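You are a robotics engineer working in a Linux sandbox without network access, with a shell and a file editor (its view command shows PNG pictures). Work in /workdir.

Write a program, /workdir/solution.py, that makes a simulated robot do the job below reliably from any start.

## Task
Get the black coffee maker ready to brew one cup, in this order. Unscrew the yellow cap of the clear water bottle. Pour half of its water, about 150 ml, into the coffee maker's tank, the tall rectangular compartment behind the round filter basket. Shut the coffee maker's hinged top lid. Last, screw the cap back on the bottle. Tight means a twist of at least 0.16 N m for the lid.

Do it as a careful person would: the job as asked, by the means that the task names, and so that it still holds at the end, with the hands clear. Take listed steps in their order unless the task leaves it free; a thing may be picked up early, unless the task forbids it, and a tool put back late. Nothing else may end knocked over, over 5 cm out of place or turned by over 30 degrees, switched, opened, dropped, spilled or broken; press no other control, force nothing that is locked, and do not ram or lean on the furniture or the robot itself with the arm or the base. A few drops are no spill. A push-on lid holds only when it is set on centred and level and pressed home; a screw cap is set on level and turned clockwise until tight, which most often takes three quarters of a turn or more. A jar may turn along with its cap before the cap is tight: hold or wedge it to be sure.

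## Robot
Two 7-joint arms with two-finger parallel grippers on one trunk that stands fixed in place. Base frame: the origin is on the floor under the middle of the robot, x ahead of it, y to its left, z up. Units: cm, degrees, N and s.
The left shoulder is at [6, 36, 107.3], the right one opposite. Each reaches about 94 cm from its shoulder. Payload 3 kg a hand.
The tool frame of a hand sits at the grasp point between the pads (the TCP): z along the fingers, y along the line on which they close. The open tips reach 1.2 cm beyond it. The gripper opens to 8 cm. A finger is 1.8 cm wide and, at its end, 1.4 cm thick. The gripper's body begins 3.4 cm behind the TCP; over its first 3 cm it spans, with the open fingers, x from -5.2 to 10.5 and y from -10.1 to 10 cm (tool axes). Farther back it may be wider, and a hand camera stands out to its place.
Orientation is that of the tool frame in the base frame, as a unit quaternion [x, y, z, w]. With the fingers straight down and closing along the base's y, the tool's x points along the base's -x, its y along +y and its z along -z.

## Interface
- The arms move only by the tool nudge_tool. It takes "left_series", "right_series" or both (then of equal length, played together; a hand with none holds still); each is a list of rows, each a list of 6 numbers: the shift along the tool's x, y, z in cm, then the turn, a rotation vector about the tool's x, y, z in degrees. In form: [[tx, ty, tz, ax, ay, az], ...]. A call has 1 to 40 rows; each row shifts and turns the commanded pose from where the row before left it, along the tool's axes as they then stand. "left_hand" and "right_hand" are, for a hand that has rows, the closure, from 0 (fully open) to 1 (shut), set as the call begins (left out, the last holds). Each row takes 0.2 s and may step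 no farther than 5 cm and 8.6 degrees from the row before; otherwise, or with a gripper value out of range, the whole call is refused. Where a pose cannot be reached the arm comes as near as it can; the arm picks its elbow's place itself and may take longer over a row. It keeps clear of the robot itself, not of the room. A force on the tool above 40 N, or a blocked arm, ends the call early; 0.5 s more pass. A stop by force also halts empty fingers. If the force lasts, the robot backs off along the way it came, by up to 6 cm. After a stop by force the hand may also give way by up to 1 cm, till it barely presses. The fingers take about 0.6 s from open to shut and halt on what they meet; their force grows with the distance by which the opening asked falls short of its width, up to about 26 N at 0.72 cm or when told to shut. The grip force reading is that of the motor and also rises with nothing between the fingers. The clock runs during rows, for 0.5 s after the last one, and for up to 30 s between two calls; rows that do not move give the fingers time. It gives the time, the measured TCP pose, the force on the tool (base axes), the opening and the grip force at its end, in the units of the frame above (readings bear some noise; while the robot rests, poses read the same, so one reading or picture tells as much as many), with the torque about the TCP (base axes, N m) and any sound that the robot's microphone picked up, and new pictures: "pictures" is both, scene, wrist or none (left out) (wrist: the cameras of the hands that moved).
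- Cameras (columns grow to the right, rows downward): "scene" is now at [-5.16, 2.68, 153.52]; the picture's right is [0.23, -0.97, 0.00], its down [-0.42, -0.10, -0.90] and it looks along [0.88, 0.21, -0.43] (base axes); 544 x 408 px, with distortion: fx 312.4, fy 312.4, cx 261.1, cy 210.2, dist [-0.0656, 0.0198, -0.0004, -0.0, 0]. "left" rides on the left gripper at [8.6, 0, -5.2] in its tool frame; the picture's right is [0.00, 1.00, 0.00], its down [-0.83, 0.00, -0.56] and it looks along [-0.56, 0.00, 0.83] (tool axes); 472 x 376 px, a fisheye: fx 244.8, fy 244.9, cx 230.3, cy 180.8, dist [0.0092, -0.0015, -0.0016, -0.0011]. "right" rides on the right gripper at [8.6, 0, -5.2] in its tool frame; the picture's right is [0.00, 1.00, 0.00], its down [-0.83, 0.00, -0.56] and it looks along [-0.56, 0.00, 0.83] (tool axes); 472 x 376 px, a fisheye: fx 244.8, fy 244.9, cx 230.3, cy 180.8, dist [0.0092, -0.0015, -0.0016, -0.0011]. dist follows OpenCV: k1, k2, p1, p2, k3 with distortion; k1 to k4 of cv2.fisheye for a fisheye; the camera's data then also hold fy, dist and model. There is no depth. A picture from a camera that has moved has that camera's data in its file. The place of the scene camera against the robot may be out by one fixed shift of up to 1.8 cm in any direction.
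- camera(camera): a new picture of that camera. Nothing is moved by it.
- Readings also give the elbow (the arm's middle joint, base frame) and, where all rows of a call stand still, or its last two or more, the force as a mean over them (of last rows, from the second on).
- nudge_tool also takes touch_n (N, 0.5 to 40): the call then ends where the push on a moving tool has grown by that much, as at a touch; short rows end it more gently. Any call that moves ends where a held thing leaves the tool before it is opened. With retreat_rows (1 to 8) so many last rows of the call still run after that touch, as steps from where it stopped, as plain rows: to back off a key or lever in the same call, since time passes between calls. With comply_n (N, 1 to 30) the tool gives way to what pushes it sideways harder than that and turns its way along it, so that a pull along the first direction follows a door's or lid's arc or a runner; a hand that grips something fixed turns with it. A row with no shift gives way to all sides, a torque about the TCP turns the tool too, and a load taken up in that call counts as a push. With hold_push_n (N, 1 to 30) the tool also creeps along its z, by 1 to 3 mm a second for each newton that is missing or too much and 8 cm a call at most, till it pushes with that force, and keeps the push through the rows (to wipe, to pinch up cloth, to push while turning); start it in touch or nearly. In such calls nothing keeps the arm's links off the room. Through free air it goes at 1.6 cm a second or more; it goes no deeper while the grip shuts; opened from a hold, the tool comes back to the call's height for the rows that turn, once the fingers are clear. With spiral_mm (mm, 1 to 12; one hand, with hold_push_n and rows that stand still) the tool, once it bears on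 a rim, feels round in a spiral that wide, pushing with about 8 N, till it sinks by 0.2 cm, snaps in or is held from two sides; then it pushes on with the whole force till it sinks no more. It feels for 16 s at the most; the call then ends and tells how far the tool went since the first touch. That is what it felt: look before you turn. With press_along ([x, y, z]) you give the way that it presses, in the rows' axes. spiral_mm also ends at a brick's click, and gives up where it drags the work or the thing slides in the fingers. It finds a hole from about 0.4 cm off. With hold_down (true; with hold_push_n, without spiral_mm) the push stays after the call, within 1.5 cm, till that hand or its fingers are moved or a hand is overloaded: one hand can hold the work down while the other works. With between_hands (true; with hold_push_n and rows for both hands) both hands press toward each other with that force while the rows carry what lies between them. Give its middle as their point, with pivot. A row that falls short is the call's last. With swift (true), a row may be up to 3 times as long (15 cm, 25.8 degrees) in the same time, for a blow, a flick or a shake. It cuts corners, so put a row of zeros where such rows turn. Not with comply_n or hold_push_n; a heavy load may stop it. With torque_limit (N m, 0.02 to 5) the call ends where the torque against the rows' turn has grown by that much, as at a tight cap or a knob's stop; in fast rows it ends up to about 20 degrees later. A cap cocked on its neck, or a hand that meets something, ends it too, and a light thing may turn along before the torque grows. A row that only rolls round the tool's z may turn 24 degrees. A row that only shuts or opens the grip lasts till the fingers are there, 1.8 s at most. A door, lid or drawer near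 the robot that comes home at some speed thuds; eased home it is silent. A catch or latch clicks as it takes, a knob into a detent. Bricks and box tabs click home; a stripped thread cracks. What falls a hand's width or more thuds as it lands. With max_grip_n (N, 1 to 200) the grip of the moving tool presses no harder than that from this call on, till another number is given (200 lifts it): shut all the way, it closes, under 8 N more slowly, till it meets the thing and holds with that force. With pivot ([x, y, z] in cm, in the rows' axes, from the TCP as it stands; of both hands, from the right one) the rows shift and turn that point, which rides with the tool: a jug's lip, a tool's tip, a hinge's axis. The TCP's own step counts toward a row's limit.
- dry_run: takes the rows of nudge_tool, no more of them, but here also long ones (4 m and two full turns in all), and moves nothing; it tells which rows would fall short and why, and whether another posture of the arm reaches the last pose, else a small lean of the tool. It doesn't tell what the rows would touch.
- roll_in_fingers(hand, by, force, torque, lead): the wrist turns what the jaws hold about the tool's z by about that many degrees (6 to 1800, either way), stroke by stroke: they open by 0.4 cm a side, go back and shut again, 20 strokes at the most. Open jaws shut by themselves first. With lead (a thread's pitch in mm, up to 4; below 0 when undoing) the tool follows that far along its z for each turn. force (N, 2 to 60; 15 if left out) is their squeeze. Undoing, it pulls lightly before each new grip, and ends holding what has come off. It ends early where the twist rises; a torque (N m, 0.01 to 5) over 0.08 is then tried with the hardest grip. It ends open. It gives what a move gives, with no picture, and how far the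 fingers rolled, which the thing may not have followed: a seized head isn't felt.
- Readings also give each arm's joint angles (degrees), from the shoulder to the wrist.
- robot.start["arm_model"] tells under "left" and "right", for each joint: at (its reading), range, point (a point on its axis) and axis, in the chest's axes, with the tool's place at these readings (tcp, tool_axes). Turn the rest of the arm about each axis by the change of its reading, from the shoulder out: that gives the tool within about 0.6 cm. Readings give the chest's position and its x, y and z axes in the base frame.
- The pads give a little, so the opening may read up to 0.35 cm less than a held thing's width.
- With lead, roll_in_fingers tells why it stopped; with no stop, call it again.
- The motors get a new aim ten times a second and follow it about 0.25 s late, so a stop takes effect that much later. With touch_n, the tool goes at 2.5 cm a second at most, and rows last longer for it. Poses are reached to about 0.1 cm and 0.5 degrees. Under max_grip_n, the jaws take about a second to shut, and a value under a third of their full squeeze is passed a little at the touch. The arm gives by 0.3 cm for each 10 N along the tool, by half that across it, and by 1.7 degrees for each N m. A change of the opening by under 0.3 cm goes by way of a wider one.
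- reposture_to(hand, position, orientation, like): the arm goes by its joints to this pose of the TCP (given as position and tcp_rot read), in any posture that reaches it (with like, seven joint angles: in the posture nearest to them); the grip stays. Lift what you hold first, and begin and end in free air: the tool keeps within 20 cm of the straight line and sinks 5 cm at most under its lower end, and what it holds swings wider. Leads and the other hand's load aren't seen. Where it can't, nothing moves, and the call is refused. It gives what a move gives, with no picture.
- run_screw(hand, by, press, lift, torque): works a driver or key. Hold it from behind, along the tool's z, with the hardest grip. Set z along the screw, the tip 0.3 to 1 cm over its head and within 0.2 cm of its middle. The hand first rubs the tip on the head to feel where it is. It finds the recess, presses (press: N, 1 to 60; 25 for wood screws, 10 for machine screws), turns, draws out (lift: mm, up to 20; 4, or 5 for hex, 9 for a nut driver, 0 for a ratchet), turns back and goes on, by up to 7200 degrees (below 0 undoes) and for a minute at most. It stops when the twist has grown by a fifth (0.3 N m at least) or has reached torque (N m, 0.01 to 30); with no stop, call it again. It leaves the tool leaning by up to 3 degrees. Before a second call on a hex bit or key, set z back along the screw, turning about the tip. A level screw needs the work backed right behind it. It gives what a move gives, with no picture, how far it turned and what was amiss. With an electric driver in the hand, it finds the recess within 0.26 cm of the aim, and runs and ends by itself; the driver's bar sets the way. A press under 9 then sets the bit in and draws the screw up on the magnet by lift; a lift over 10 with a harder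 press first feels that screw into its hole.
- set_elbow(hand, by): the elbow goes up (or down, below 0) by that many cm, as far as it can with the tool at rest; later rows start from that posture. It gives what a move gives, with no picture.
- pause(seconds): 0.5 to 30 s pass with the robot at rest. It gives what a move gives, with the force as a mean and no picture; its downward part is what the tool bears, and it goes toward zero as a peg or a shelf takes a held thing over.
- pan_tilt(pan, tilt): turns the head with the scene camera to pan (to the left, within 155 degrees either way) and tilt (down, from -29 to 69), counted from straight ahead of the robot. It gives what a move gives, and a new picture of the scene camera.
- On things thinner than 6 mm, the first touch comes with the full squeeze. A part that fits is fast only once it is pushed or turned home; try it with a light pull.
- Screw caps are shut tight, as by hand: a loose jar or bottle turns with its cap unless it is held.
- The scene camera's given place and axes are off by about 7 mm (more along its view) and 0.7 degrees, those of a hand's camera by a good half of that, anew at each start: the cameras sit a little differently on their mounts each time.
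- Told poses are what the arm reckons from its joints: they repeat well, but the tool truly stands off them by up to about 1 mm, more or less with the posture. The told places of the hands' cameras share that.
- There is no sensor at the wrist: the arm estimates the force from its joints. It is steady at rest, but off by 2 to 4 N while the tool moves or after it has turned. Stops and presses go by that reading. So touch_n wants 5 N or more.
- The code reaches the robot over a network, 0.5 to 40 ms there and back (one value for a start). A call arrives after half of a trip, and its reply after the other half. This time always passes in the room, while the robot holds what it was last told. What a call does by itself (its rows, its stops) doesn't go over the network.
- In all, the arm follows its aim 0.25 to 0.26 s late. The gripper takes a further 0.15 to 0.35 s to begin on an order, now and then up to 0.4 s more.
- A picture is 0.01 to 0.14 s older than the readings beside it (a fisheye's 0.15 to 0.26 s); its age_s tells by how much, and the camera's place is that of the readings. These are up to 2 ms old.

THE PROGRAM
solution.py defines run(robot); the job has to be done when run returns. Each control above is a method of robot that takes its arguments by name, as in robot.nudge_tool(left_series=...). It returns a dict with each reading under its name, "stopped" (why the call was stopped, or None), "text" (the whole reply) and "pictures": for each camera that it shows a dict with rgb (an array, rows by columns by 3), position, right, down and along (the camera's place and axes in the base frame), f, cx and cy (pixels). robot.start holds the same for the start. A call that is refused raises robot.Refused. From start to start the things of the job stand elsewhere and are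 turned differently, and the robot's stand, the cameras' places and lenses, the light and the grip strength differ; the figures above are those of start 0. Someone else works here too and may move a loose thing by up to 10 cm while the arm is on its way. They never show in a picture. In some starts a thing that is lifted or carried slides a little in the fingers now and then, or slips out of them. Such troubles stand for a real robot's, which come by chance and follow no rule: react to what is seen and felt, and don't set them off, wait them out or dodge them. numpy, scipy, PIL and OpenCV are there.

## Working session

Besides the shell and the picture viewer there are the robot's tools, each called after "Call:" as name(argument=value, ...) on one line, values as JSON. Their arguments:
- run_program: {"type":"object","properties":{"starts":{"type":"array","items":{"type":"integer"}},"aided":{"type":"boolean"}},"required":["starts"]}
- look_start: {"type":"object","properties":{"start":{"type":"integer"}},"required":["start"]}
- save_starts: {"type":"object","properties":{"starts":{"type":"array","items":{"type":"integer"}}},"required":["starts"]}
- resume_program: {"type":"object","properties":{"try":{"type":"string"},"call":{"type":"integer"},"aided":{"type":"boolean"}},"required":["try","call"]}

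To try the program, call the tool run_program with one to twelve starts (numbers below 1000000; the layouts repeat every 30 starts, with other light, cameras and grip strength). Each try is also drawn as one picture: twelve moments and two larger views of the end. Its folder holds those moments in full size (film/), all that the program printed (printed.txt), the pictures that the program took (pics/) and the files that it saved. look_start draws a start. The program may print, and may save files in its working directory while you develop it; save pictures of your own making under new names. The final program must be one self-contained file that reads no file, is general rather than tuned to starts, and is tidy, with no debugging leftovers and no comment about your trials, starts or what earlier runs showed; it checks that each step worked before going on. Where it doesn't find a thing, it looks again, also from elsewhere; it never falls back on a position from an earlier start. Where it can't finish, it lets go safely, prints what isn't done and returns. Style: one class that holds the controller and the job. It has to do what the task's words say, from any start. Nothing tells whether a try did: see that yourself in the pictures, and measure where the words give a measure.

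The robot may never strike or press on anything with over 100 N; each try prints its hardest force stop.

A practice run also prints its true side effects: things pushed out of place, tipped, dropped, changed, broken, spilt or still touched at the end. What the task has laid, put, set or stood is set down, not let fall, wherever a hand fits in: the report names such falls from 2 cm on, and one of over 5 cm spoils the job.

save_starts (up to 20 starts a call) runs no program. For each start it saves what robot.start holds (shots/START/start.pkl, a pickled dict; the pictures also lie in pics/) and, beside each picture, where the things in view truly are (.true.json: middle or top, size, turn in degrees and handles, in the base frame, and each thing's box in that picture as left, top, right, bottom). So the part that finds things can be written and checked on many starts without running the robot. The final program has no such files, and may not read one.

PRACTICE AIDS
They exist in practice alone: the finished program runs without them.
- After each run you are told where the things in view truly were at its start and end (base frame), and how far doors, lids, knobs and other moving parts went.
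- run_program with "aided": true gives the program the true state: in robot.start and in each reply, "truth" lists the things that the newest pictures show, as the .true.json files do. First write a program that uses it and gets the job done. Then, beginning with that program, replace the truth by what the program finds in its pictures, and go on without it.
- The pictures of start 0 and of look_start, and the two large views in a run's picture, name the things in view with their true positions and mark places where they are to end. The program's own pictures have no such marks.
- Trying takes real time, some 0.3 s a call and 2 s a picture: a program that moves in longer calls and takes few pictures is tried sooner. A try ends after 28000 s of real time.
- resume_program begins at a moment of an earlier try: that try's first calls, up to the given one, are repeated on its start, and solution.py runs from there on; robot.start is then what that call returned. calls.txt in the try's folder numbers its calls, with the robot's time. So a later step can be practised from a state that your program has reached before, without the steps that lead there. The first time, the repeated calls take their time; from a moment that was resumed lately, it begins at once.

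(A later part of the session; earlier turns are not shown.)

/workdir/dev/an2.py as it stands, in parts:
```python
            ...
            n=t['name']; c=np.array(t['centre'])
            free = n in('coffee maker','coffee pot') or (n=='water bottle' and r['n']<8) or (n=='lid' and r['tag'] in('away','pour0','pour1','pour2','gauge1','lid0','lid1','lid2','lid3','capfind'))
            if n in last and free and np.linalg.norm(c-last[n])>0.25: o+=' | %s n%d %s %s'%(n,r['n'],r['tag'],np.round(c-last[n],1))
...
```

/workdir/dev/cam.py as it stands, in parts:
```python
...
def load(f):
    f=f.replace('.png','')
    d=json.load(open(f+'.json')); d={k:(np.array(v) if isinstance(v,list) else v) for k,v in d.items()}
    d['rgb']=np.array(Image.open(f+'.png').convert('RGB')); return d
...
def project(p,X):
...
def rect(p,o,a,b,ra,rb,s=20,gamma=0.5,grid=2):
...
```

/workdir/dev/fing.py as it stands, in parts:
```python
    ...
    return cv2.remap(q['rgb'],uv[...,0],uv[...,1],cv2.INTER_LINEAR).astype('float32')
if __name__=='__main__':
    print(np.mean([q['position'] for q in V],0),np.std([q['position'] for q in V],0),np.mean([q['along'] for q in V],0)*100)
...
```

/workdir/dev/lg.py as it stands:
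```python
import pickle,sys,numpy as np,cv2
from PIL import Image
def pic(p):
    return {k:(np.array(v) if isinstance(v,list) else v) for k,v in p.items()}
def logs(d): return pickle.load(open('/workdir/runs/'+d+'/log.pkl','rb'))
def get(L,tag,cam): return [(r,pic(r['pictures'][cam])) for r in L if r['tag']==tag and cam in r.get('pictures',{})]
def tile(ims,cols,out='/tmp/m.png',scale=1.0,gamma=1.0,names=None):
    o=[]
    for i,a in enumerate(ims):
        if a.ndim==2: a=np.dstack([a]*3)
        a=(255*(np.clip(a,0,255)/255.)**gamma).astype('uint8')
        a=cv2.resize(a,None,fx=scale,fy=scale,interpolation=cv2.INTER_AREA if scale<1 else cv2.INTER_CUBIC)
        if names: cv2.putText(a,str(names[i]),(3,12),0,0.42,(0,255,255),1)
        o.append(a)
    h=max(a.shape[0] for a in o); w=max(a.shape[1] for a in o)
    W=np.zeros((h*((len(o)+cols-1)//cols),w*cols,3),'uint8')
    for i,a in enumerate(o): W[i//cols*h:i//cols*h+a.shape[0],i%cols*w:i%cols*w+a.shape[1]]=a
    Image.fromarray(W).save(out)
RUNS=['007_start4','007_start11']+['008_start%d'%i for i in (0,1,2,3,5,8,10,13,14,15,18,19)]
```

View /tmp/m.png

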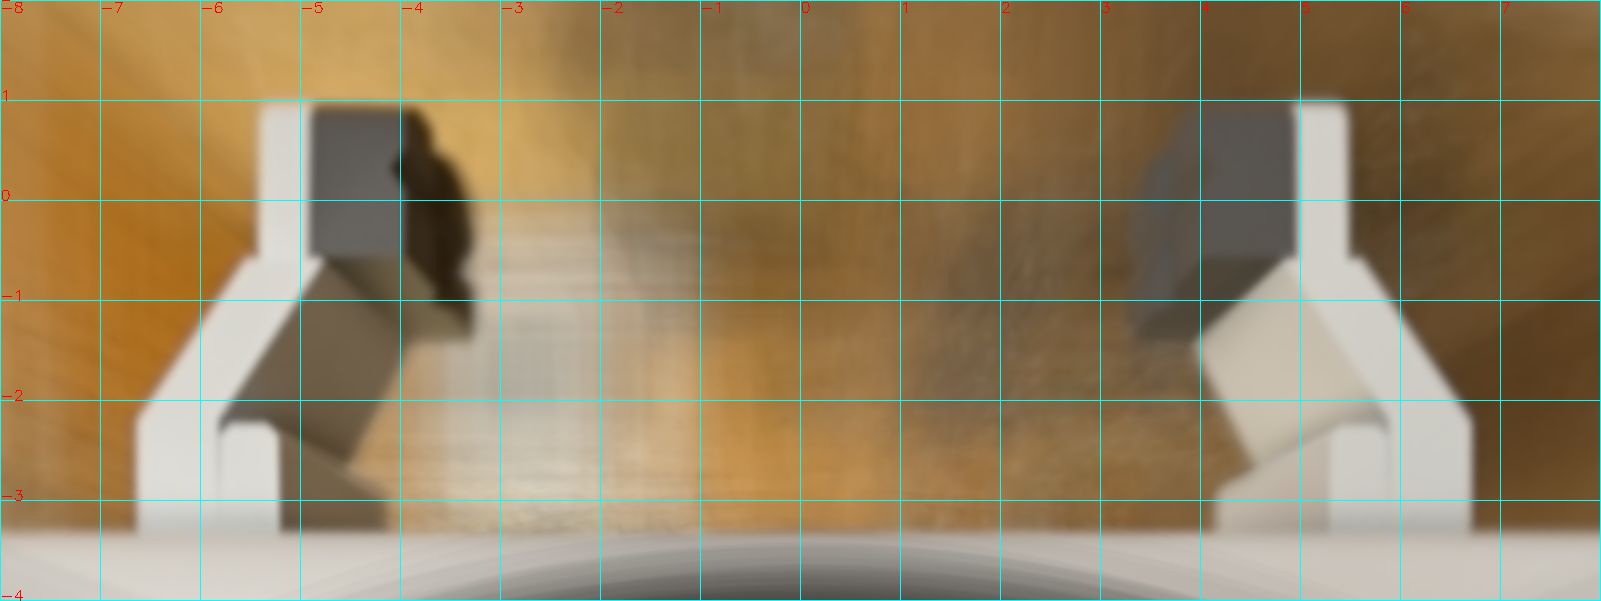

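```bash
cd /workdir/dev; python3 -c "
from lg import *
ims=[];n=[]
for d in ['007_start11','008_start1','008_start8']:
    L=logs(d)
    for t,k in [('caplook',0),('caplook',1),('capfind',0),('neck',0),('neck',1)]:
        ims.append(get(L,t,'left')[k][1]['rgb'][40:,50:410]); n.append(d+t)
tile(ims,5,names=n,gamma=1)
"
```

```text
(no output)
```

View /tmp/m.png

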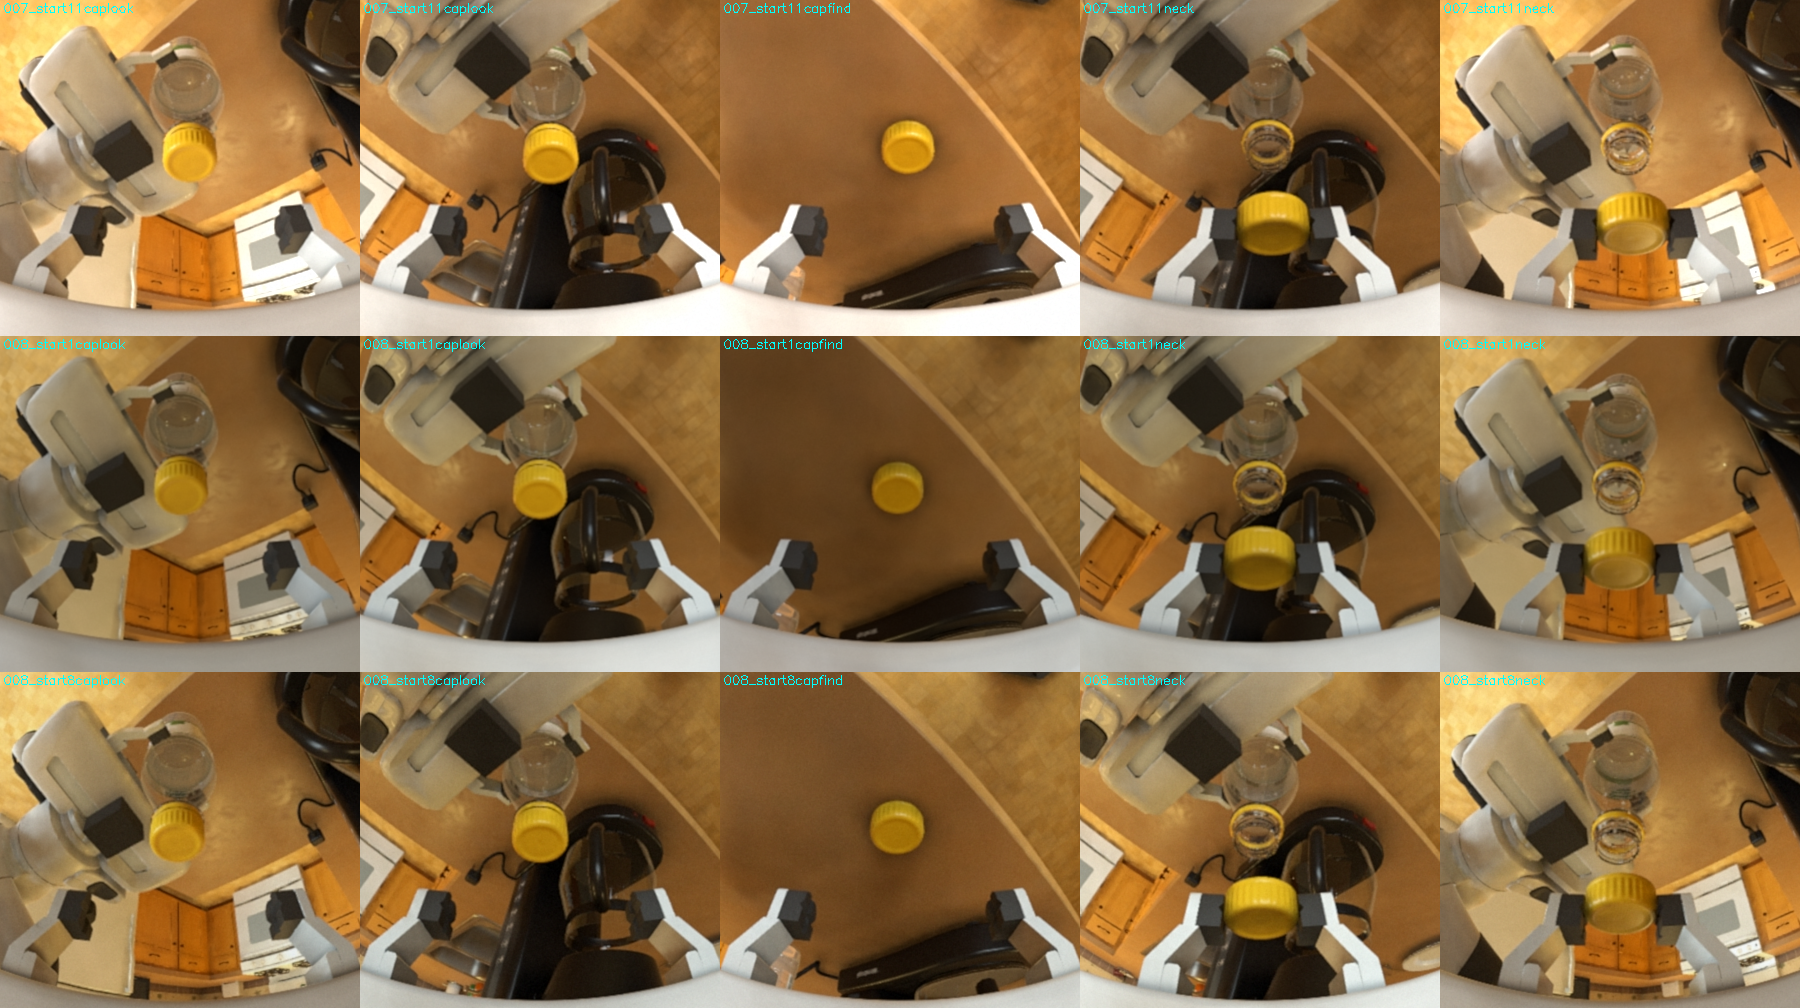

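```bash
cd /workdir/dev; cat > col.py <<'E'
from lg import *
from cam import project
def yel(rgb):
    r,g,b=cv2.split(cv2.GaussianBlur(rgb.astype('float32'),(0,0),0.7))
    return (g-b-0.7*abs(r-g))/(g+30)
for d in RUNS:
    L=logs(d); o=d[4:].ljust(8)
    for t,k,c in [('look',-1,'scene'),('look',-1,'right'),('pre',0,'right'),('caplook',0,'left'),('capfind',0,'left'),('neck',1,'left')]:
        r,p=get(L,t,c)[k]; T={x['name']:x for x in r['truth']}
        if 'lid' not in T: continue
        u,v=project(p,T['lid']['centre']).round().astype(int)
        if not(0<=v<376): continue
        o+=' %s %.2f'%(p['rgb'][v-1:v+2,u-1:u+2].mean((0,1)).astype(int),yel(p['rgb'])[v,u])
        if t=='capfind': o+=' ctr %.2f'%yel(p['rgb'])[v,u-50]
    print(o)
ims=[];n=[]
for d in ['007_start11','008_start1','008_start2']:
    L=logs(d)
    for t,k,c in [('look',-1,'scene'),('look',-1,'right'),('pre',0,'right'),('neck',1,'left')]:
        ims.append((yel(get(L,t,c)[k][1]['rgb'])+.1)*400); n.append(d+t)
tile(ims,4,names=n,scale=.75)
E
python3 col.py
```

```text
start4   [246 202  51] 0.52 [160 126  19] 0.53 [68 52 29] 0.14 [190 139  28] 0.44 [164 115  13] 0.47 ctr 0.11 [151 109  29] 0.36
start11  [188 131  36] 0.34 [232 168  35] 0.45 [209 143  13] 0.48 ctr 0.09 [162 114  35] 0.31
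start0   [178 139  33] 0.48 [150 107  18] 0.43 [130  95  14] 0.46 [169 112  18] 0.39 [149  98   6] 0.44 ctr 0.11 [135  91  12] 0.40
start1   [198 151  41] 0.42 [201 157  43] 0.44 [92 78 60] 0.07 [169 122  20] 0.45 [146  99   4] 0.48 ctr 0.12 [143 104  33] 0.32
start2   [168 132  69] 0.23 [232 175  48] 0.42 [128  89  30] 0.27 [169 120  20] 0.44 [154 105  12] 0.44 ctr 0.12 [139  98  21] 0.37
start3   [182 140  67] 0.27 [197 133  21] 0.41 [97 71 47] 0.06 [156 112  17] 0.45 [141  97   6] 0.48 ctr 0.11 [126  87  14] 0.38
start5   [189 137  27] 0.44 [185 134  19] 0.48 [86 68 46] 0.10 [150 101  11] 0.43 [136  91   8] 0.42 ctr 0.10 [127  89  21] 0.35
start8   [225 166  46] 0.39 [182 125  10] 0.48 [219 178  52] 0.46 [188 136  24] 0.45 [160 111   7] 0.49 ctr 0.11 [174 126  18] 0.48
start10  [218 176  62] 0.41 [187 151  60] 0.36 [72 49 23] 0.13 [170 119  24] 0.39 [145  96   6] 0.44 ctr 0.11 [144  98  26] 0.31
start13  [219 153  59] 0.26 [139 103  29] 0.37 [59 42 27] 0.04 [180 138  35] 0.44 [153 108   7] 0.51 ctr 0.11 [147 113  39] 0.35
start14  [197 141  33] 0.39 [186 128  28] 0.38 [218 163  33] 0.47 [171 117  20] 0.40 [169 114   7] 0.47 ctr 0.11 [135  92  10] 0.42
start15  [160 128  53] 0.34 [218 178  51] 0.47 [74 52 28] 0.11 [195 135  26] 0.40 [138  87   6] 0.38 ctr 0.08 [154 106  34] 0.27
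start18  [181 135  46] 0.35 [174 127  21] 0.46 [218 179  68] 0.40 [225 169  28] 0.51 [164 118   9] 0.51 ctr 0.13 [222 173  26] 0.56
start19  [137  84  19] 0.24 [188 141  35] 0.43 [75 58 42] 0.05 [150 106  20] 0.40 [114  77   5] 0.43 ctr 0.09 [103  72  20] 0.30
```

View /tmp/m.png

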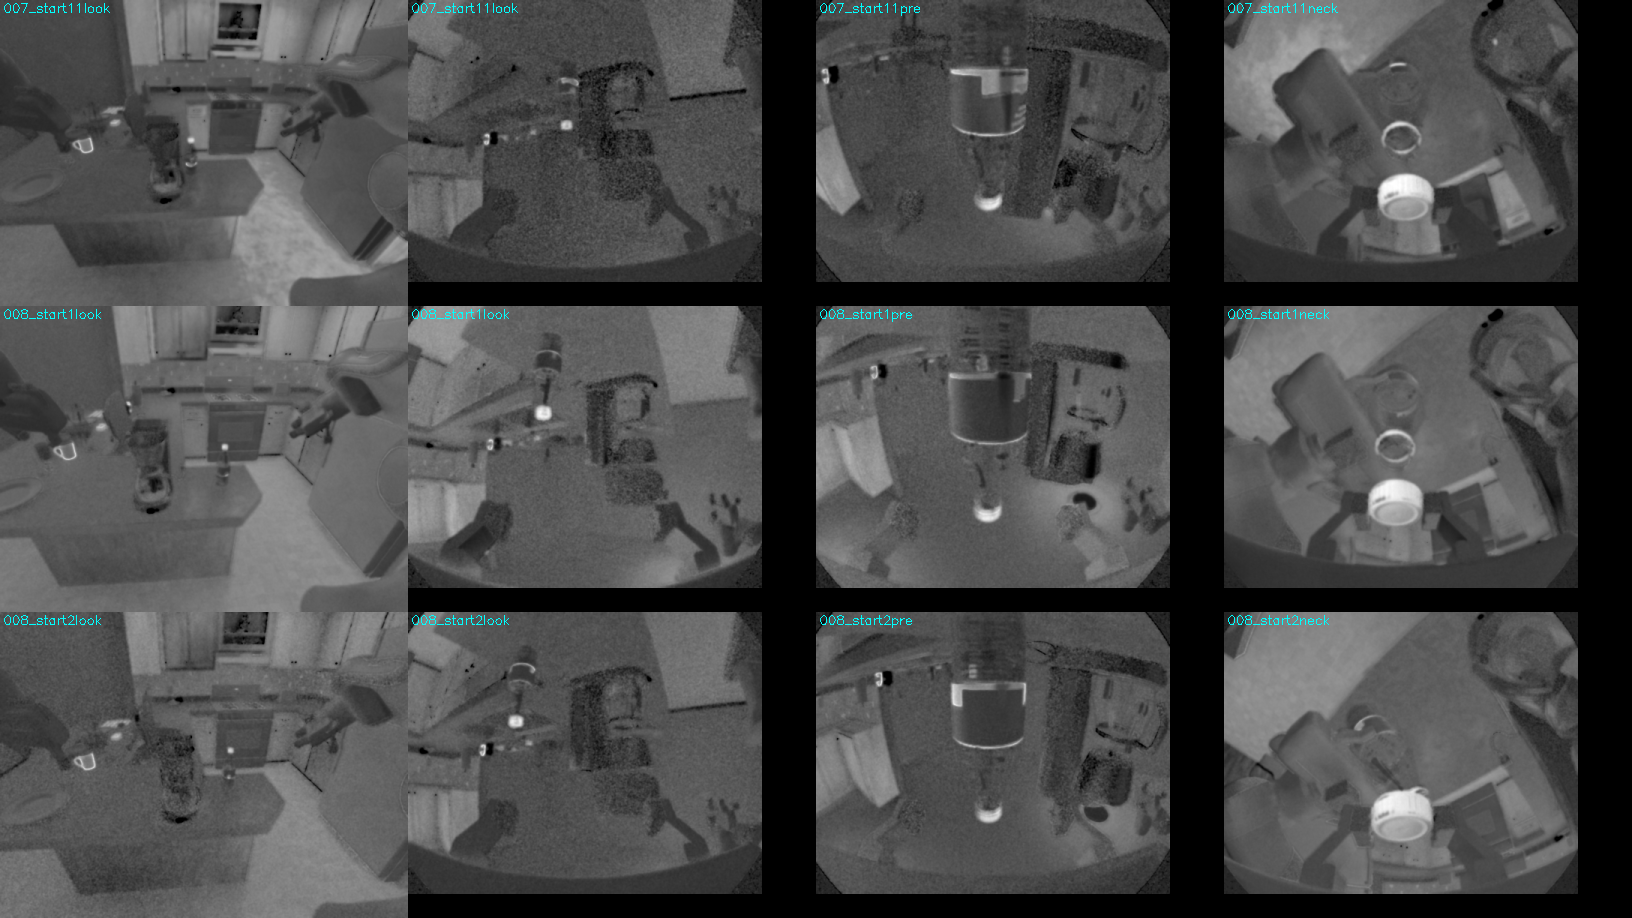

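```bash
cd /workdir/dev; python3 -c "
from lg import *
ims=[];n=[]
ds=['007_start11','008_start1','008_start0','008_start19','008_start13']
for t in ['gauge0','gauge1','work2']:
  for d in ds:
    L=logs(d)
    ims.append(get(L,t,'right')[0][1]['rgb'][20:300,60:410][::-1,::-1]); n.append(d+t)
tile(ims,5,names=n,gamma=0.9)
"
```

```text
(no output)
```

View /tmp/m.png

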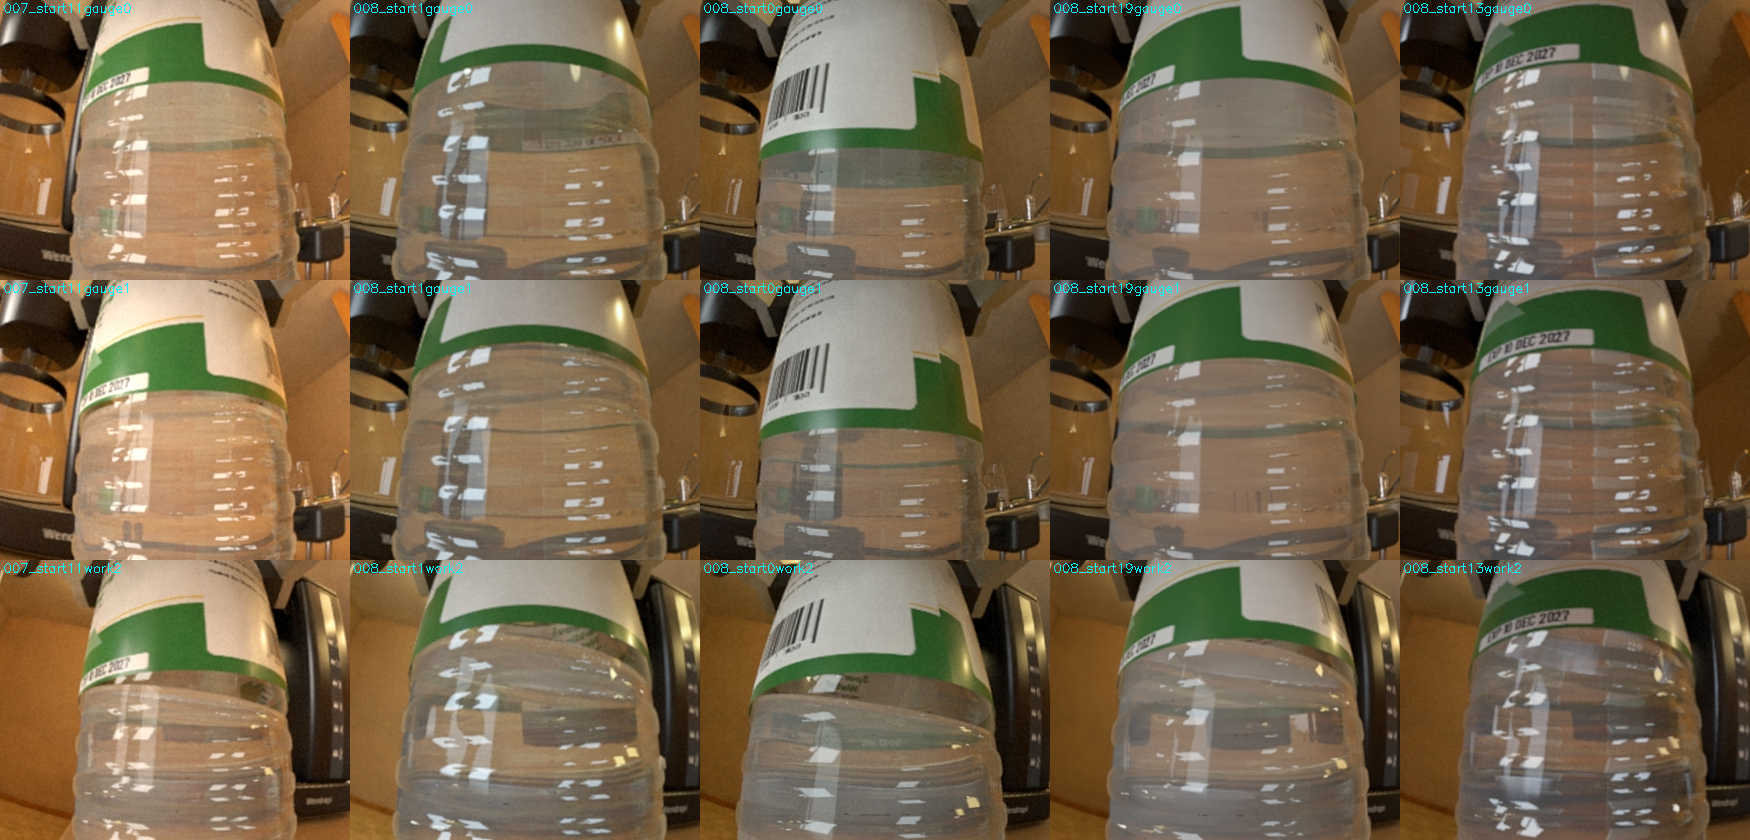

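```bash
cd /workdir/dev; python3 -c "
from lg import *
from cam import *
ims=[];n=[]
for d in ['008_start5','008_start18','007_start4']:
    L=logs(d)
    for t in ['look','above','pre']:
        r,p=get(L,t,'right')[-1]; T={x['name']:x for x in r['truth']}; b=np.array(T['water bottle']['centre']); b[2]=91.4
        v=b-p['position']; v[2]=0; v/=np.linalg.norm(v)
        ims.append(rect(p,b,np.cross(v,[0,0,1]),[0,0,1],(-4,4),(4,23),s=26,gamma=.8,grid=20)); n.append(d[9:]+t)
tile(ims,9,names=n)
"
```

```text
(no output)
```

View /tmp/m.png

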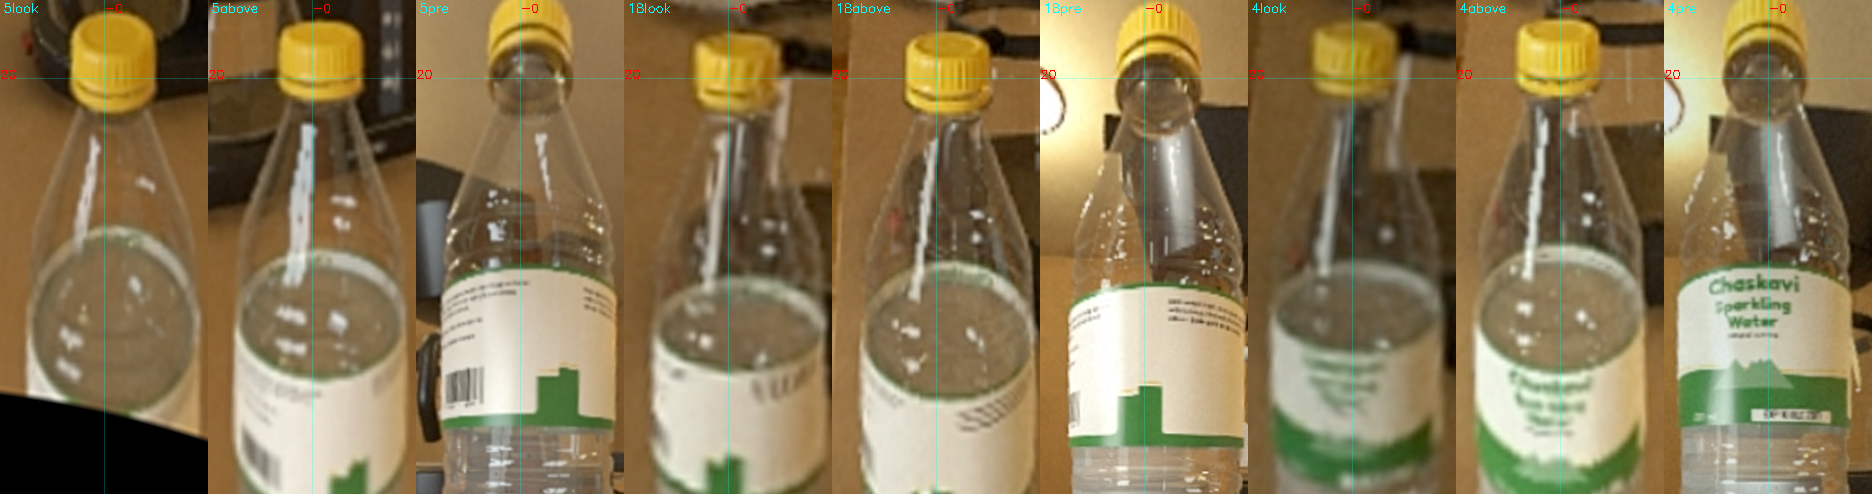

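```bash
cd /workdir/dev; cat > vis.py <<'E'
import itertools
import cv2
import numpy as np
from scipy.ndimage import map_coordinates
from scipy.spatial.transform import Rotation
X, Y, Z = np.eye(3)
class V:
    @staticmethod
    def unit(v):
        return np.asarray(v, float) / np.linalg.norm(v)
    def turn(self, axis, degrees):
        return Rotation.from_rotvec(self.unit(axis) * np.radians(degrees)).as_matrix()
    def frame(self, z, x):
        z = self.unit(z)
        x = self.unit(x - z * np.dot(x, z))
        return np.column_stack([x, np.cross(z, x), z])
    def pose(self, hand):
        return (np.array(self.reply[hand + "_position"]),
                Rotation.from_quat(self.reply[hand + "_tcp_rot"]).as_matrix())
    def view(self, camera):
        picture = self.reply["pictures"][camera]
        r, g, b = cv2.split(cv2.GaussianBlur(np.float32(picture["rgb"]), (0, 0), 0.7))
        eye = np.array(picture["position"], float)
        if camera in self.mount:
            eye += self.pose(camera)[1] @ self.mount[camera]
        warm = r - 0.5 * b
        return dict(
            picture, eye=eye, axes=np.array([picture[k] for k in ("right", "down", "along")]),
            yellow=np.clip(((g - b - 0.7 * abs(r - g)) / (g + 30) - 0.15) / 0.25, 0, 1) * (r > 1.05 * g),
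            green=np.clip(((g - r) / (g + r + 20) + 0.02) / 0.12, 0, 1),
            pale=np.log(b + 15),
            black=np.clip((0.6 - warm / np.median(warm)) / 0.3, 0, 1))
    @staticmethod
    def project(view, points):
        x, y, z = np.moveaxis((points - view["eye"]) @ view["axes"].T, -1, 0)
        off, k = np.hypot(x, y) + 1e-9, view["dist"]
        if view["model"] == "fisheye":
            t = np.minimum(np.arctan2(off, z), 1.5)
            bent = t * (1 + t * t * (k[0] + t * t * (k[1] + t * t * (k[2] + t * t * k[3]))))
        else:
            t = np.minimum(off / np.maximum(z, 1e-6), 2.0)
            bent = t * (1 + t * t * (k[0] + t * t * (k[1] + t * t * k[4])))
        return view["cy"] + view["fy"] * bent * y / off, view["cx"] + view["f"] * bent * x / off
    def sample(self, view, colour, points):
        return map_coordinates(view[colour], self.project(view, points), order=1, cval=np.nan)
    def contrast(self, view, colour, inner, outer, shifts):
        step = self.sample(view, colour, inner + shifts[:, None]) - self.sample(view, colour, outer + shifts[:, None])
        return np.clip(np.nan_to_num(step), -1, 1).mean(axis=1)
    @staticmethod
    def search(score, guess, span, step, rounds=4):
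        best, span = np.array(guess, float), np.array(span, float)
        for _ in range(rounds):
            ticks = [step * np.arange(-n, n + 1) for n in np.ceil(span / step)]
            trials = best + np.array(list(itertools.product(*ticks)))
            scores = np.concatenate([score(trials[i:i + 1000]) for i in range(0, len(trials), 1000)])
            best = trials[scores >= scores.max() - 1e-6].mean(axis=0)
            span, step = np.sign(span) * step, step / 2
        return best, scores.max()
    def calibrate(self, hand):
        view = self.view(hand)
        tcp, axes = self.pose(hand)
        edges = [((0.93, -0.45), (0.93, 0.85)), ((1.05, 0.98), (1.33, 0.98)), ((1.45, 0.85), (1.45, -0.45)),
                 ((1.66, -0.7), (2.6, -2.08)), ((2.68, -2.3), (2.68, -2.9))]
        inner, outer = [], []
        for a, b in np.array(edges):
            inward = self.unit([b[1] - a[1], a[0] - b[0]]) * 0.1
            for points, (y, z) in ((inner, (np.linspace(a, b, 7) + inward).T), (outer, (np.linspace(a, b, 7) - inward).T)):
                y = y + self.reply[hand + "_finger_gap"] / 2
                points += [np.column_stack([np.full(7, 0.9), side * y, z]) for side in (-1, 1)]
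        inner, outer = (tcp + np.vstack(p) @ axes.T for p in (inner, outer))
        view["pale"] = cv2.GaussianBlur(view["pale"], (0, 0), 1.5)
        return self.search(lambda o: self.contrast(view, "pale", inner, outer, -o @ axes.T), [0, 0, 0], [1.3, 1.2, 1.7], 0.12)
    def outline(self, view, centre, axis, radius, height, margin):
        """points just inside and outside the outline of a cylinder, from its centre"""
        sight = view["eye"] - centre
        near, across, axis = self.frame(axis, sight).T
        graze = np.arccos(min(radius / (sight @ near), 1))
        angle = np.r_[np.linspace(-graze, graze, 14), np.linspace(graze, 2 * np.pi - graze, 14), [-graze, graze] * 3]
        level = np.sign(sight @ axis) * np.r_[[-1] * 14, [1] * 14, np.repeat([-0.5, 0, 0.5], 2)]
        radial = np.outer(np.cos(angle), near) + np.outer(np.sin(angle), across)
        return [(radius + m) * radial + np.outer(level * (height / 2 + m / 2), axis) for m in (-margin, margin)]
    def fit_cap(self, views, guess, axis, span, height=1.3, margin=0.15):
        rims = [self.outline(v, guess, axis, 1.6, height, margin) for v in views]
        return self.search(lambda c: np.mean([self.contrast(v, "yellow", *rim, c) for v, rim in zip(views, rims)], axis=0), guess, span, 2 * margin)
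E
cat > t1.py <<'E'
from lg import *
from vis import *
import time
np.set_printoptions(suppress=True,linewidth=200,precision=2)
v=V(); O=np.load('/tmp/O.npy'); E=[];S=[]
for i in range(20):
    v.reply=pickle.load(open('../shots/%d/start.pkl'%i,'rb')); v.mount={}
    for k,h in enumerate(('left','right')):
        t=time.time(); o,s=v.calibrate(h); E.append(o-O[2*i+k]); S.append(s)
print(np.mean(E,0),np.std(E,0),abs(np.array(E)).max(0),min(S),max(S),time.time()-t)
M={}
for d in RUNS:
    L=logs(d); v.reply=L[0]; v.mount={}; v.mount={h:v.calibrate(h)[0] for h in('left','right')}; M[d]=v.mount
    def vw(tag,c,k=None):
        o=[]
        for r,_ in get(L,tag,c): v.reply=r; o.append(v.view(c))
        return o,{x['name']:x for x in r['truth']}
    o=d[9:].ljust(3)
    W,T=vw('caplook','left'); u=-v.pose('left')[1][:,2]; c=np.array(T['lid']['centre'])-.25*u
    for w in (W,W[:1]):
        f,s=v.fit_cap(w,c+.3,u,[1.5]*3,1.8); o+=' | %s %.2f'%(f-c,s)
    W,T=vw('capfind','left'); c=np.array(T['lid']['centre']); f,s=v.fit_cap(W,c+.3,Z,[1.5]*3); o+=' | ctr %s %.2f'%(f-c,s)
    f,s=v.fit_cap(W,c+[.3,.2,0],Z,[1.5,1.5,0]); o+=' %s %.2f'%(f-c,s)
    W,T=vw('neck','left'); c=np.array(T['lid']['centre']); f,s=v.fit_cap(W[1:],c+.3,u,[1.]*3); o+=' | hand %s %.2f'%((f-c)@v.pose('left')[1],s)
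    print(o)
pickle.dump(M,open('/tmp/M.pkl','wb'))
E
python3 t1.py
```

```text
[-0.01 -0.02 -0.01] [0.02 0.01 0.03] [0.05 0.05 0.07] 0.631724 0.9301666 0.18935108184814453
4   | [-0.08 -0.08 -0.15] 0.90 | [ 0.26 -0.41 -0.56] 0.91 | ctr [ 0.08  0.04 -0.19] 0.96 [-0.04 -0.06  0.  ] 0.95 | hand [-0.56 -0.07  0.48] 0.76
11  | [ 0.   -0.07 -0.15] 0.93 | [ 0.3  -0.34 -0.53] 0.94 | ctr [ 0.    0.15 -0.34] 0.98 [-0.15 -0.03  0.  ] 0.96 | hand [-0.27  0.04  0.28] 0.78
0   | [ 0.04  0.07 -0.19] 0.83 | [ 0.38 -0.34 -0.75] 0.86 | ctr [ 0.08  0.19 -0.38] 0.97 [-0.11  0.01  0.  ] 0.92 | hand [-0.55  0.    0.4 ] 0.74
1   | [ 0.    0.   -0.15] 0.89 | [ 0.3  -0.26 -0.53] 0.87 | ctr [ 0.07  0.08 -0.19] 0.96 [0.   0.01 0.  ] 0.95 | hand [-0.53 -0.08  0.47] 0.79
2   | [ 0.07 -0.08 -0.11] 0.94 | [ 0.26 -0.3  -0.34] 0.93 | ctr [ 0.04 -0.23  0.41] 0.71 [ 0.15 -0.14  0.  ] 0.71 | hand [-0.25  0.03  0.27] 0.74
3   | [-0.04 -0.04 -0.08] 0.90 | [ 0.19 -0.3  -0.38] 0.92 | ctr [ 0.04  0.11 -0.23] 0.97 [-0.08  0.01  0.  ] 0.95 | hand [-0.47 -0.04  0.23] 0.79
5   | [-0.08 -0.07 -0.19] 0.82 | [ 0.15 -0.3  -0.56] 0.83 | ctr [-0.19 -0.07 -0.67] 0.64 [-0.3  -0.18  0.  ] 0.64 | hand [-0.48 -0.07  0.5 ] 0.80
8   | [ 0.    0.   -0.15] 0.91 | [ 0.19 -0.19 -0.34] 0.88 | ctr [-0.04 -0.04 -0.15] 0.99 [-0.11 -0.1   0.  ] 0.98 | hand [-0.52  0.03  0.4 ] 0.77
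10  | [ 0.    0.   -0.08] 0.85 | [ 0.37 -0.41 -0.49] 0.89 | ctr [ 0.15  0.38 -0.56] 0.96 [-0.15  0.09  0.  ] 0.86 | hand [-0.53 -0.04  0.36] 0.72
13  | [ 0.    0.11 -0.26] 0.95 | [ 0.15 -0.08 -0.52] 0.97 | ctr [ 0.08  0.15 -0.3 ] 0.97 [-0.04  0.01  0.  ] 0.95 | hand [-0.35 -0.07  0.44] 0.80
14  | [-0.04 -0.04 -0.19] 0.88 | [ 0.3  -0.38 -0.53] 0.87 | ctr [ 0.11  0.15 -0.45] 0.98 [-0.15 -0.1   0.  ] 0.91 | hand [-0.62 -0.08  0.42] 0.73
15  | [ 0.   -0.11 -0.49] 0.91 | [ 0.15 -0.3  -0.75] 0.90 | ctr [ 0.   -0.19 -0.94] 0.59 [-0.23 -0.32  0.  ] 0.56 | hand [-0.34 -0.03  0.48] 0.71
18  | [-0.11 -0.08 -0.22] 0.92 | [-0.11 -0.08 -0.26] 0.88 | ctr [-0.15 -0.04 -0.15] 0.99 [-0.23 -0.14  0.  ] 0.98 | hand [-0.28  0.03  0.24] 0.79
19  | [ 0.08  0.   -0.23] 0.85 | [ 0.45 -0.34 -0.68] 0.87 | ctr [ 0.22  0.3  -0.49] 0.95 [-0.04  0.05  0.  ] 0.86 | hand [-0.62 -0.06  0.45] 0.70
```

```bash
cd /workdir/dev; cat > t2.py <<'E'
from lg import *
from vis import *
np.set_printoptions(suppress=True,linewidth=200,precision=2)
v=V(); M=pickle.load(open('/tmp/M.pkl','rb'))
def vw(L,tag,c):
    o=[]
    for r,_ in get(L,tag,c): v.reply=r; o.append(v.view(c))
    return o,{x['name']:x for x in r['truth']}
def rgbs(w,P):
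    yy,xx=v.project(w,P); return cv2.remap(w['rgb'],np.float32(xx),np.float32(yy),cv2.INTER_LINEAR).astype('float32')
def grid(im,ra,rb,s,g):
    im=np.ascontiguousarray((255*(im/255)**.6).astype('uint8')); ov=im.copy()
    for x in np.arange(np.ceil(ra[0]/g)*g,ra[1],g): c=int((x-ra[0])*s); cv2.line(ov,(c,0),(c,2000),(0,255,255),1); cv2.putText(im,'%g'%x,(c,12),0,0.4,(255,255,255))
    for y in np.arange(np.ceil(rb[0]/g)*g,rb[1],g): c=int((rb[1]-y)*s); cv2.line(ov,(0,c),(2000,c),(0,255,255),1); cv2.putText(im,'%g'%y,(0,c),0,0.4,(255,255,255))
    return cv2.addWeighted(im,.8,ov,.2,0)
if __name__=='__main__':
  A=[[],[],[],[]]
  for d in RUNS:
    L=logs(d); v.mount=M[d]
    W,T=vw(L,'above','right'); cm=np.array(T['coffee maker']['centre']); cm[2]=91.4
    print(d,W[0]['eye']-cm, vw(L,'look','right')[0][0]['eye']-cm,vw(L,'look','left')[0][0]['eye']-cm,vw(L,'away','left')[0][0]['eye']-cm)
  ims=[]
  for d,t,c in [('008_start1','look','scene'),('008_start1','look','left'),('008_start1','look','right'),('008_start1','away','left'),('008_start19','look','scene'),('008_start19','look','left'),('007_start11','look','right'),('008_start19','away','left')]:
    L=logs(d); v.mount=M[d]; w=vw(L,t,c)[0][-1]; ims.append((w['rgb'],w['black']*255))
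  tile([i[0] for i in ims[:4]]+[i[1] for i in ims],4,scale=.8)
E
python3 t2.py
```

```text
007_start4 [-13.41 -44.98  29.3 ] [-12.9  -62.63  33.98] [-39.79  21.48  46.58] [-38.32  20.46  41.75]
007_start11 [  6.19 -37.24  29.41] [-18.2  -57.85  34.06] [-44.6   26.07  46.91] [-38.48  20.23  41.9 ]
008_start0 [  4.79 -39.83  29.86] [-17.72 -57.79  34.42] [-44.33  26.49  46.26] [-37.76  20.81  41.5 ]
008_start1 [ -1.77 -55.59  28.96] [-17.66 -62.2   33.69] [-44.53  21.58  47.02] [-38.3   20.68  42.17]
008_start2 [  2.94 -48.73  29.46] [-18.29 -53.02  34.16] [-43.66  30.86  46.22] [-17.99 -26.44  26.56]
008_start3 [  1.68 -54.5   29.45] [-17.6  -57.09  34.06] [-43.51  26.68  46.12] [-37.01  20.98  41.63]
008_start5 [-24.74 -53.3   29.31] [-18.04 -52.52  33.92] [-44.61  31.47  46.92] [-18.83 -26.69  28.03]
008_start8 [-18.17 -51.04  29.97] [-17.47 -57.27  34.51] [-44.59  26.57  46.28] [-38.01  20.77  41.52]
008_start10 [ 11.92 -45.43  29.44] [-12.59 -57.14  34.05] [-38.82  26.29  46.26] [-37.36  20.51  41.63]
008_start13 [  1.88 -43.62  29.18] [-18.04 -57.5   33.69] [-43.84  26.59  46.64] [-37.47  20.7   42.06]
008_start14 [  4.22 -45.08  30.11] [-13.1  -63.21  34.8 ] [-39.51  21.5   46.34] [-37.98  20.84  41.39]
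008_start15 [ -3.34 -55.82  29.57] [-22.59 -57.65  34.08] [-48.98  26.62  46.83] [-18.66 -26.26  27.17]
008_start18 [-15.38 -43.29  29.63] [-17.87 -61.95  34.22] [-43.43  21.31  45.82] [-36.73  20.63  41.26]
008_start19 [  6.8  -43.92  29.3 ] [-17.8  -61.87  33.98] [-44.5   21.45  46.6 ] [-38.12  20.62  41.82]
```

View /tmp/m.png

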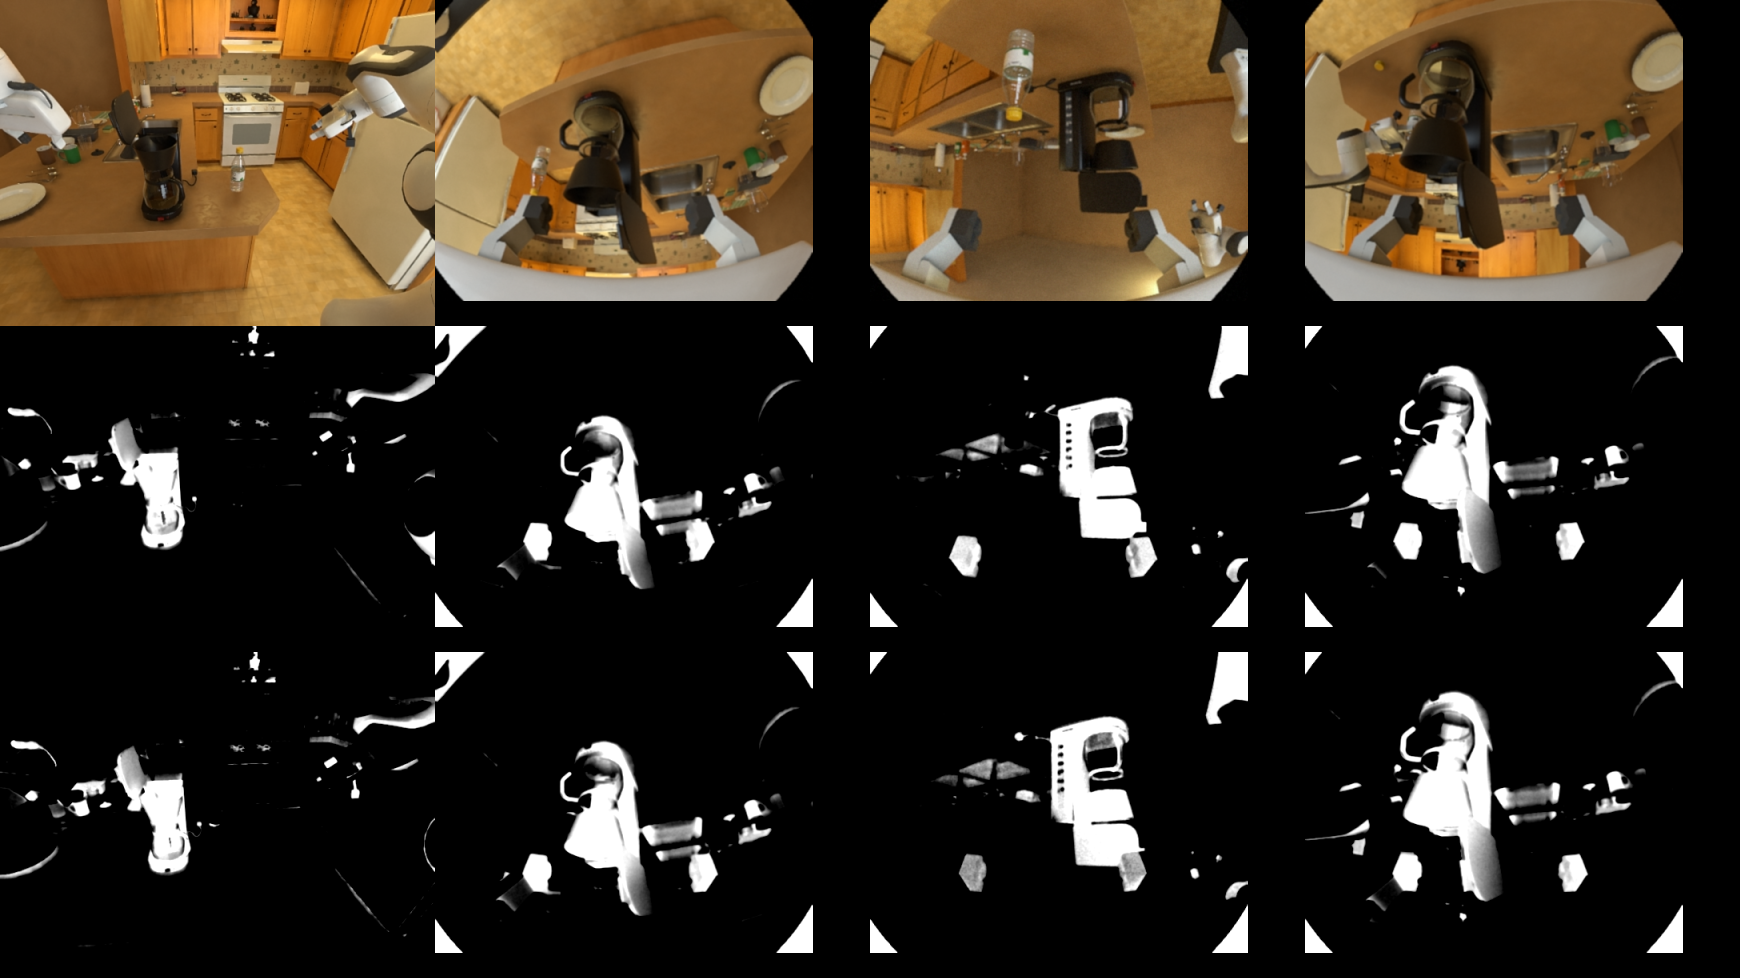

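```bash
cd /workdir/dev; cat > t3.py <<'E'
from t2 import *
D=[]
for d in RUNS:
    L=logs(d); v.mount=M[d]
    for t,c in [('look','left'),('look','right'),('above','right'),('away','left')]:
        if t=='away' and d[9:] in('2','5','15'): continue
        W,T=vw(L,t,c); cm=np.array(T['coffee maker']['centre']); cm[2]=91.4
        w=W[-1]; [w.pop(k) for k in('yellow','green','pale')]; D.append((w,cm))
a=np.linspace(0,2*np.pi,24,endpoint=False)
def circ(x,r,z): return np.c_[x+r*np.cos(a),r*np.sin(a),np.full(24,z)]
def box(xs,ys,zs): return np.array(list(itertools.product(xs,ys,zs)))
P=dict(bx=-4.1,rb=8.5,rb2=8.5,hb=4,xr=12.6,yr=8.3,x0=4.7,x1=12.2,yc=7.6,hc=30.5,kx=-3.9,r1=5.5,z1=20,r2=7.6,z2=30.5,z0=0)
def solids(P):
    return [np.r_[circ(P['bx'],P['rb'],P['z0']),circ(P['bx'],P['rb2'],P['hb']),box([P['xr']],[-P['yr'],P['yr']],[P['z0'],P['hb']])],
      box([P['x0'],P['x1']],[-P['yc'],P['yc']],[3,P['hc']]), np.r_[circ(P['kx'],P['r1'],P['z1']),circ(P['kx'],P['r2'],P['z2'])]]
def lid(ang):
    p=np.r_[circ(-3.9,7.9,30.6),circ(-3.9,7.9,31.6),box([12.4],[-7.9,7.9],[30.6,31.6])]; h=np.array([0,7.9,30.9]); return (p-h)@v.turn(-X,ang).T+h
def mask(w,S,cm):
    m=np.zeros(w['black'].shape,'uint8')
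    for s in S:
        yy,xx=v.project(w,s+cm); cv2.fillConvexPoly(m,cv2.convexHull(np.int32(np.c_[xx,yy]*16)),1,shift=4)
    return m
def sc(P):
    S=solids(P)+[lid(100)]; return sum(((w['black']-.5)*mask(w,S,cm)).sum() for w,cm in D)/len(D)
b=sc(P)
for st in (.4,.4,.4,.2,.2,.1,.1):
    for k in P:
        for s in (st,-st):
            Q=dict(P); Q[k]+=s; q=sc(Q)
            if q>b: b=q;P=Q;break
print({k:round(x,1) for k,x in P.items()})
ims=[]
for w,cm in D[12:20]:
    im=(255*(w['rgb']/255.)**.6).astype('uint8'); im=cv2.resize(im,None,fx=2,fy=2)
    for s in solids(P)+[lid(100)]:
        yy,xx=v.project(w,s+cm); cv2.polylines(im,[cv2.convexHull(np.int32(np.c_[xx,yy]*32+8))],True,(0,255,255),1,shift=4)
    y,x=np.array(v.project(w,cm+[0,0,24])).astype(int)*2; ims.append(im[max(y-240,0):y+240,max(x-170,0):x+170])
tile(ims,4)
E
python3 t3.py
```

```text
{'bx': -3.9, 'rb': 8.3, 'rb2': 6.7, 'hb': 2.2, 'xr': 12.1, 'yr': 7.7, 'x0': 4.4, 'x1': 11.8, 'yc': 7.2, 'hc': 30.2, 'kx': -3.9, 'r1': 5.3, 'z1': 21.8, 'r2': 7.4, 'z2': 30.2, 'z0': 0.1}
```

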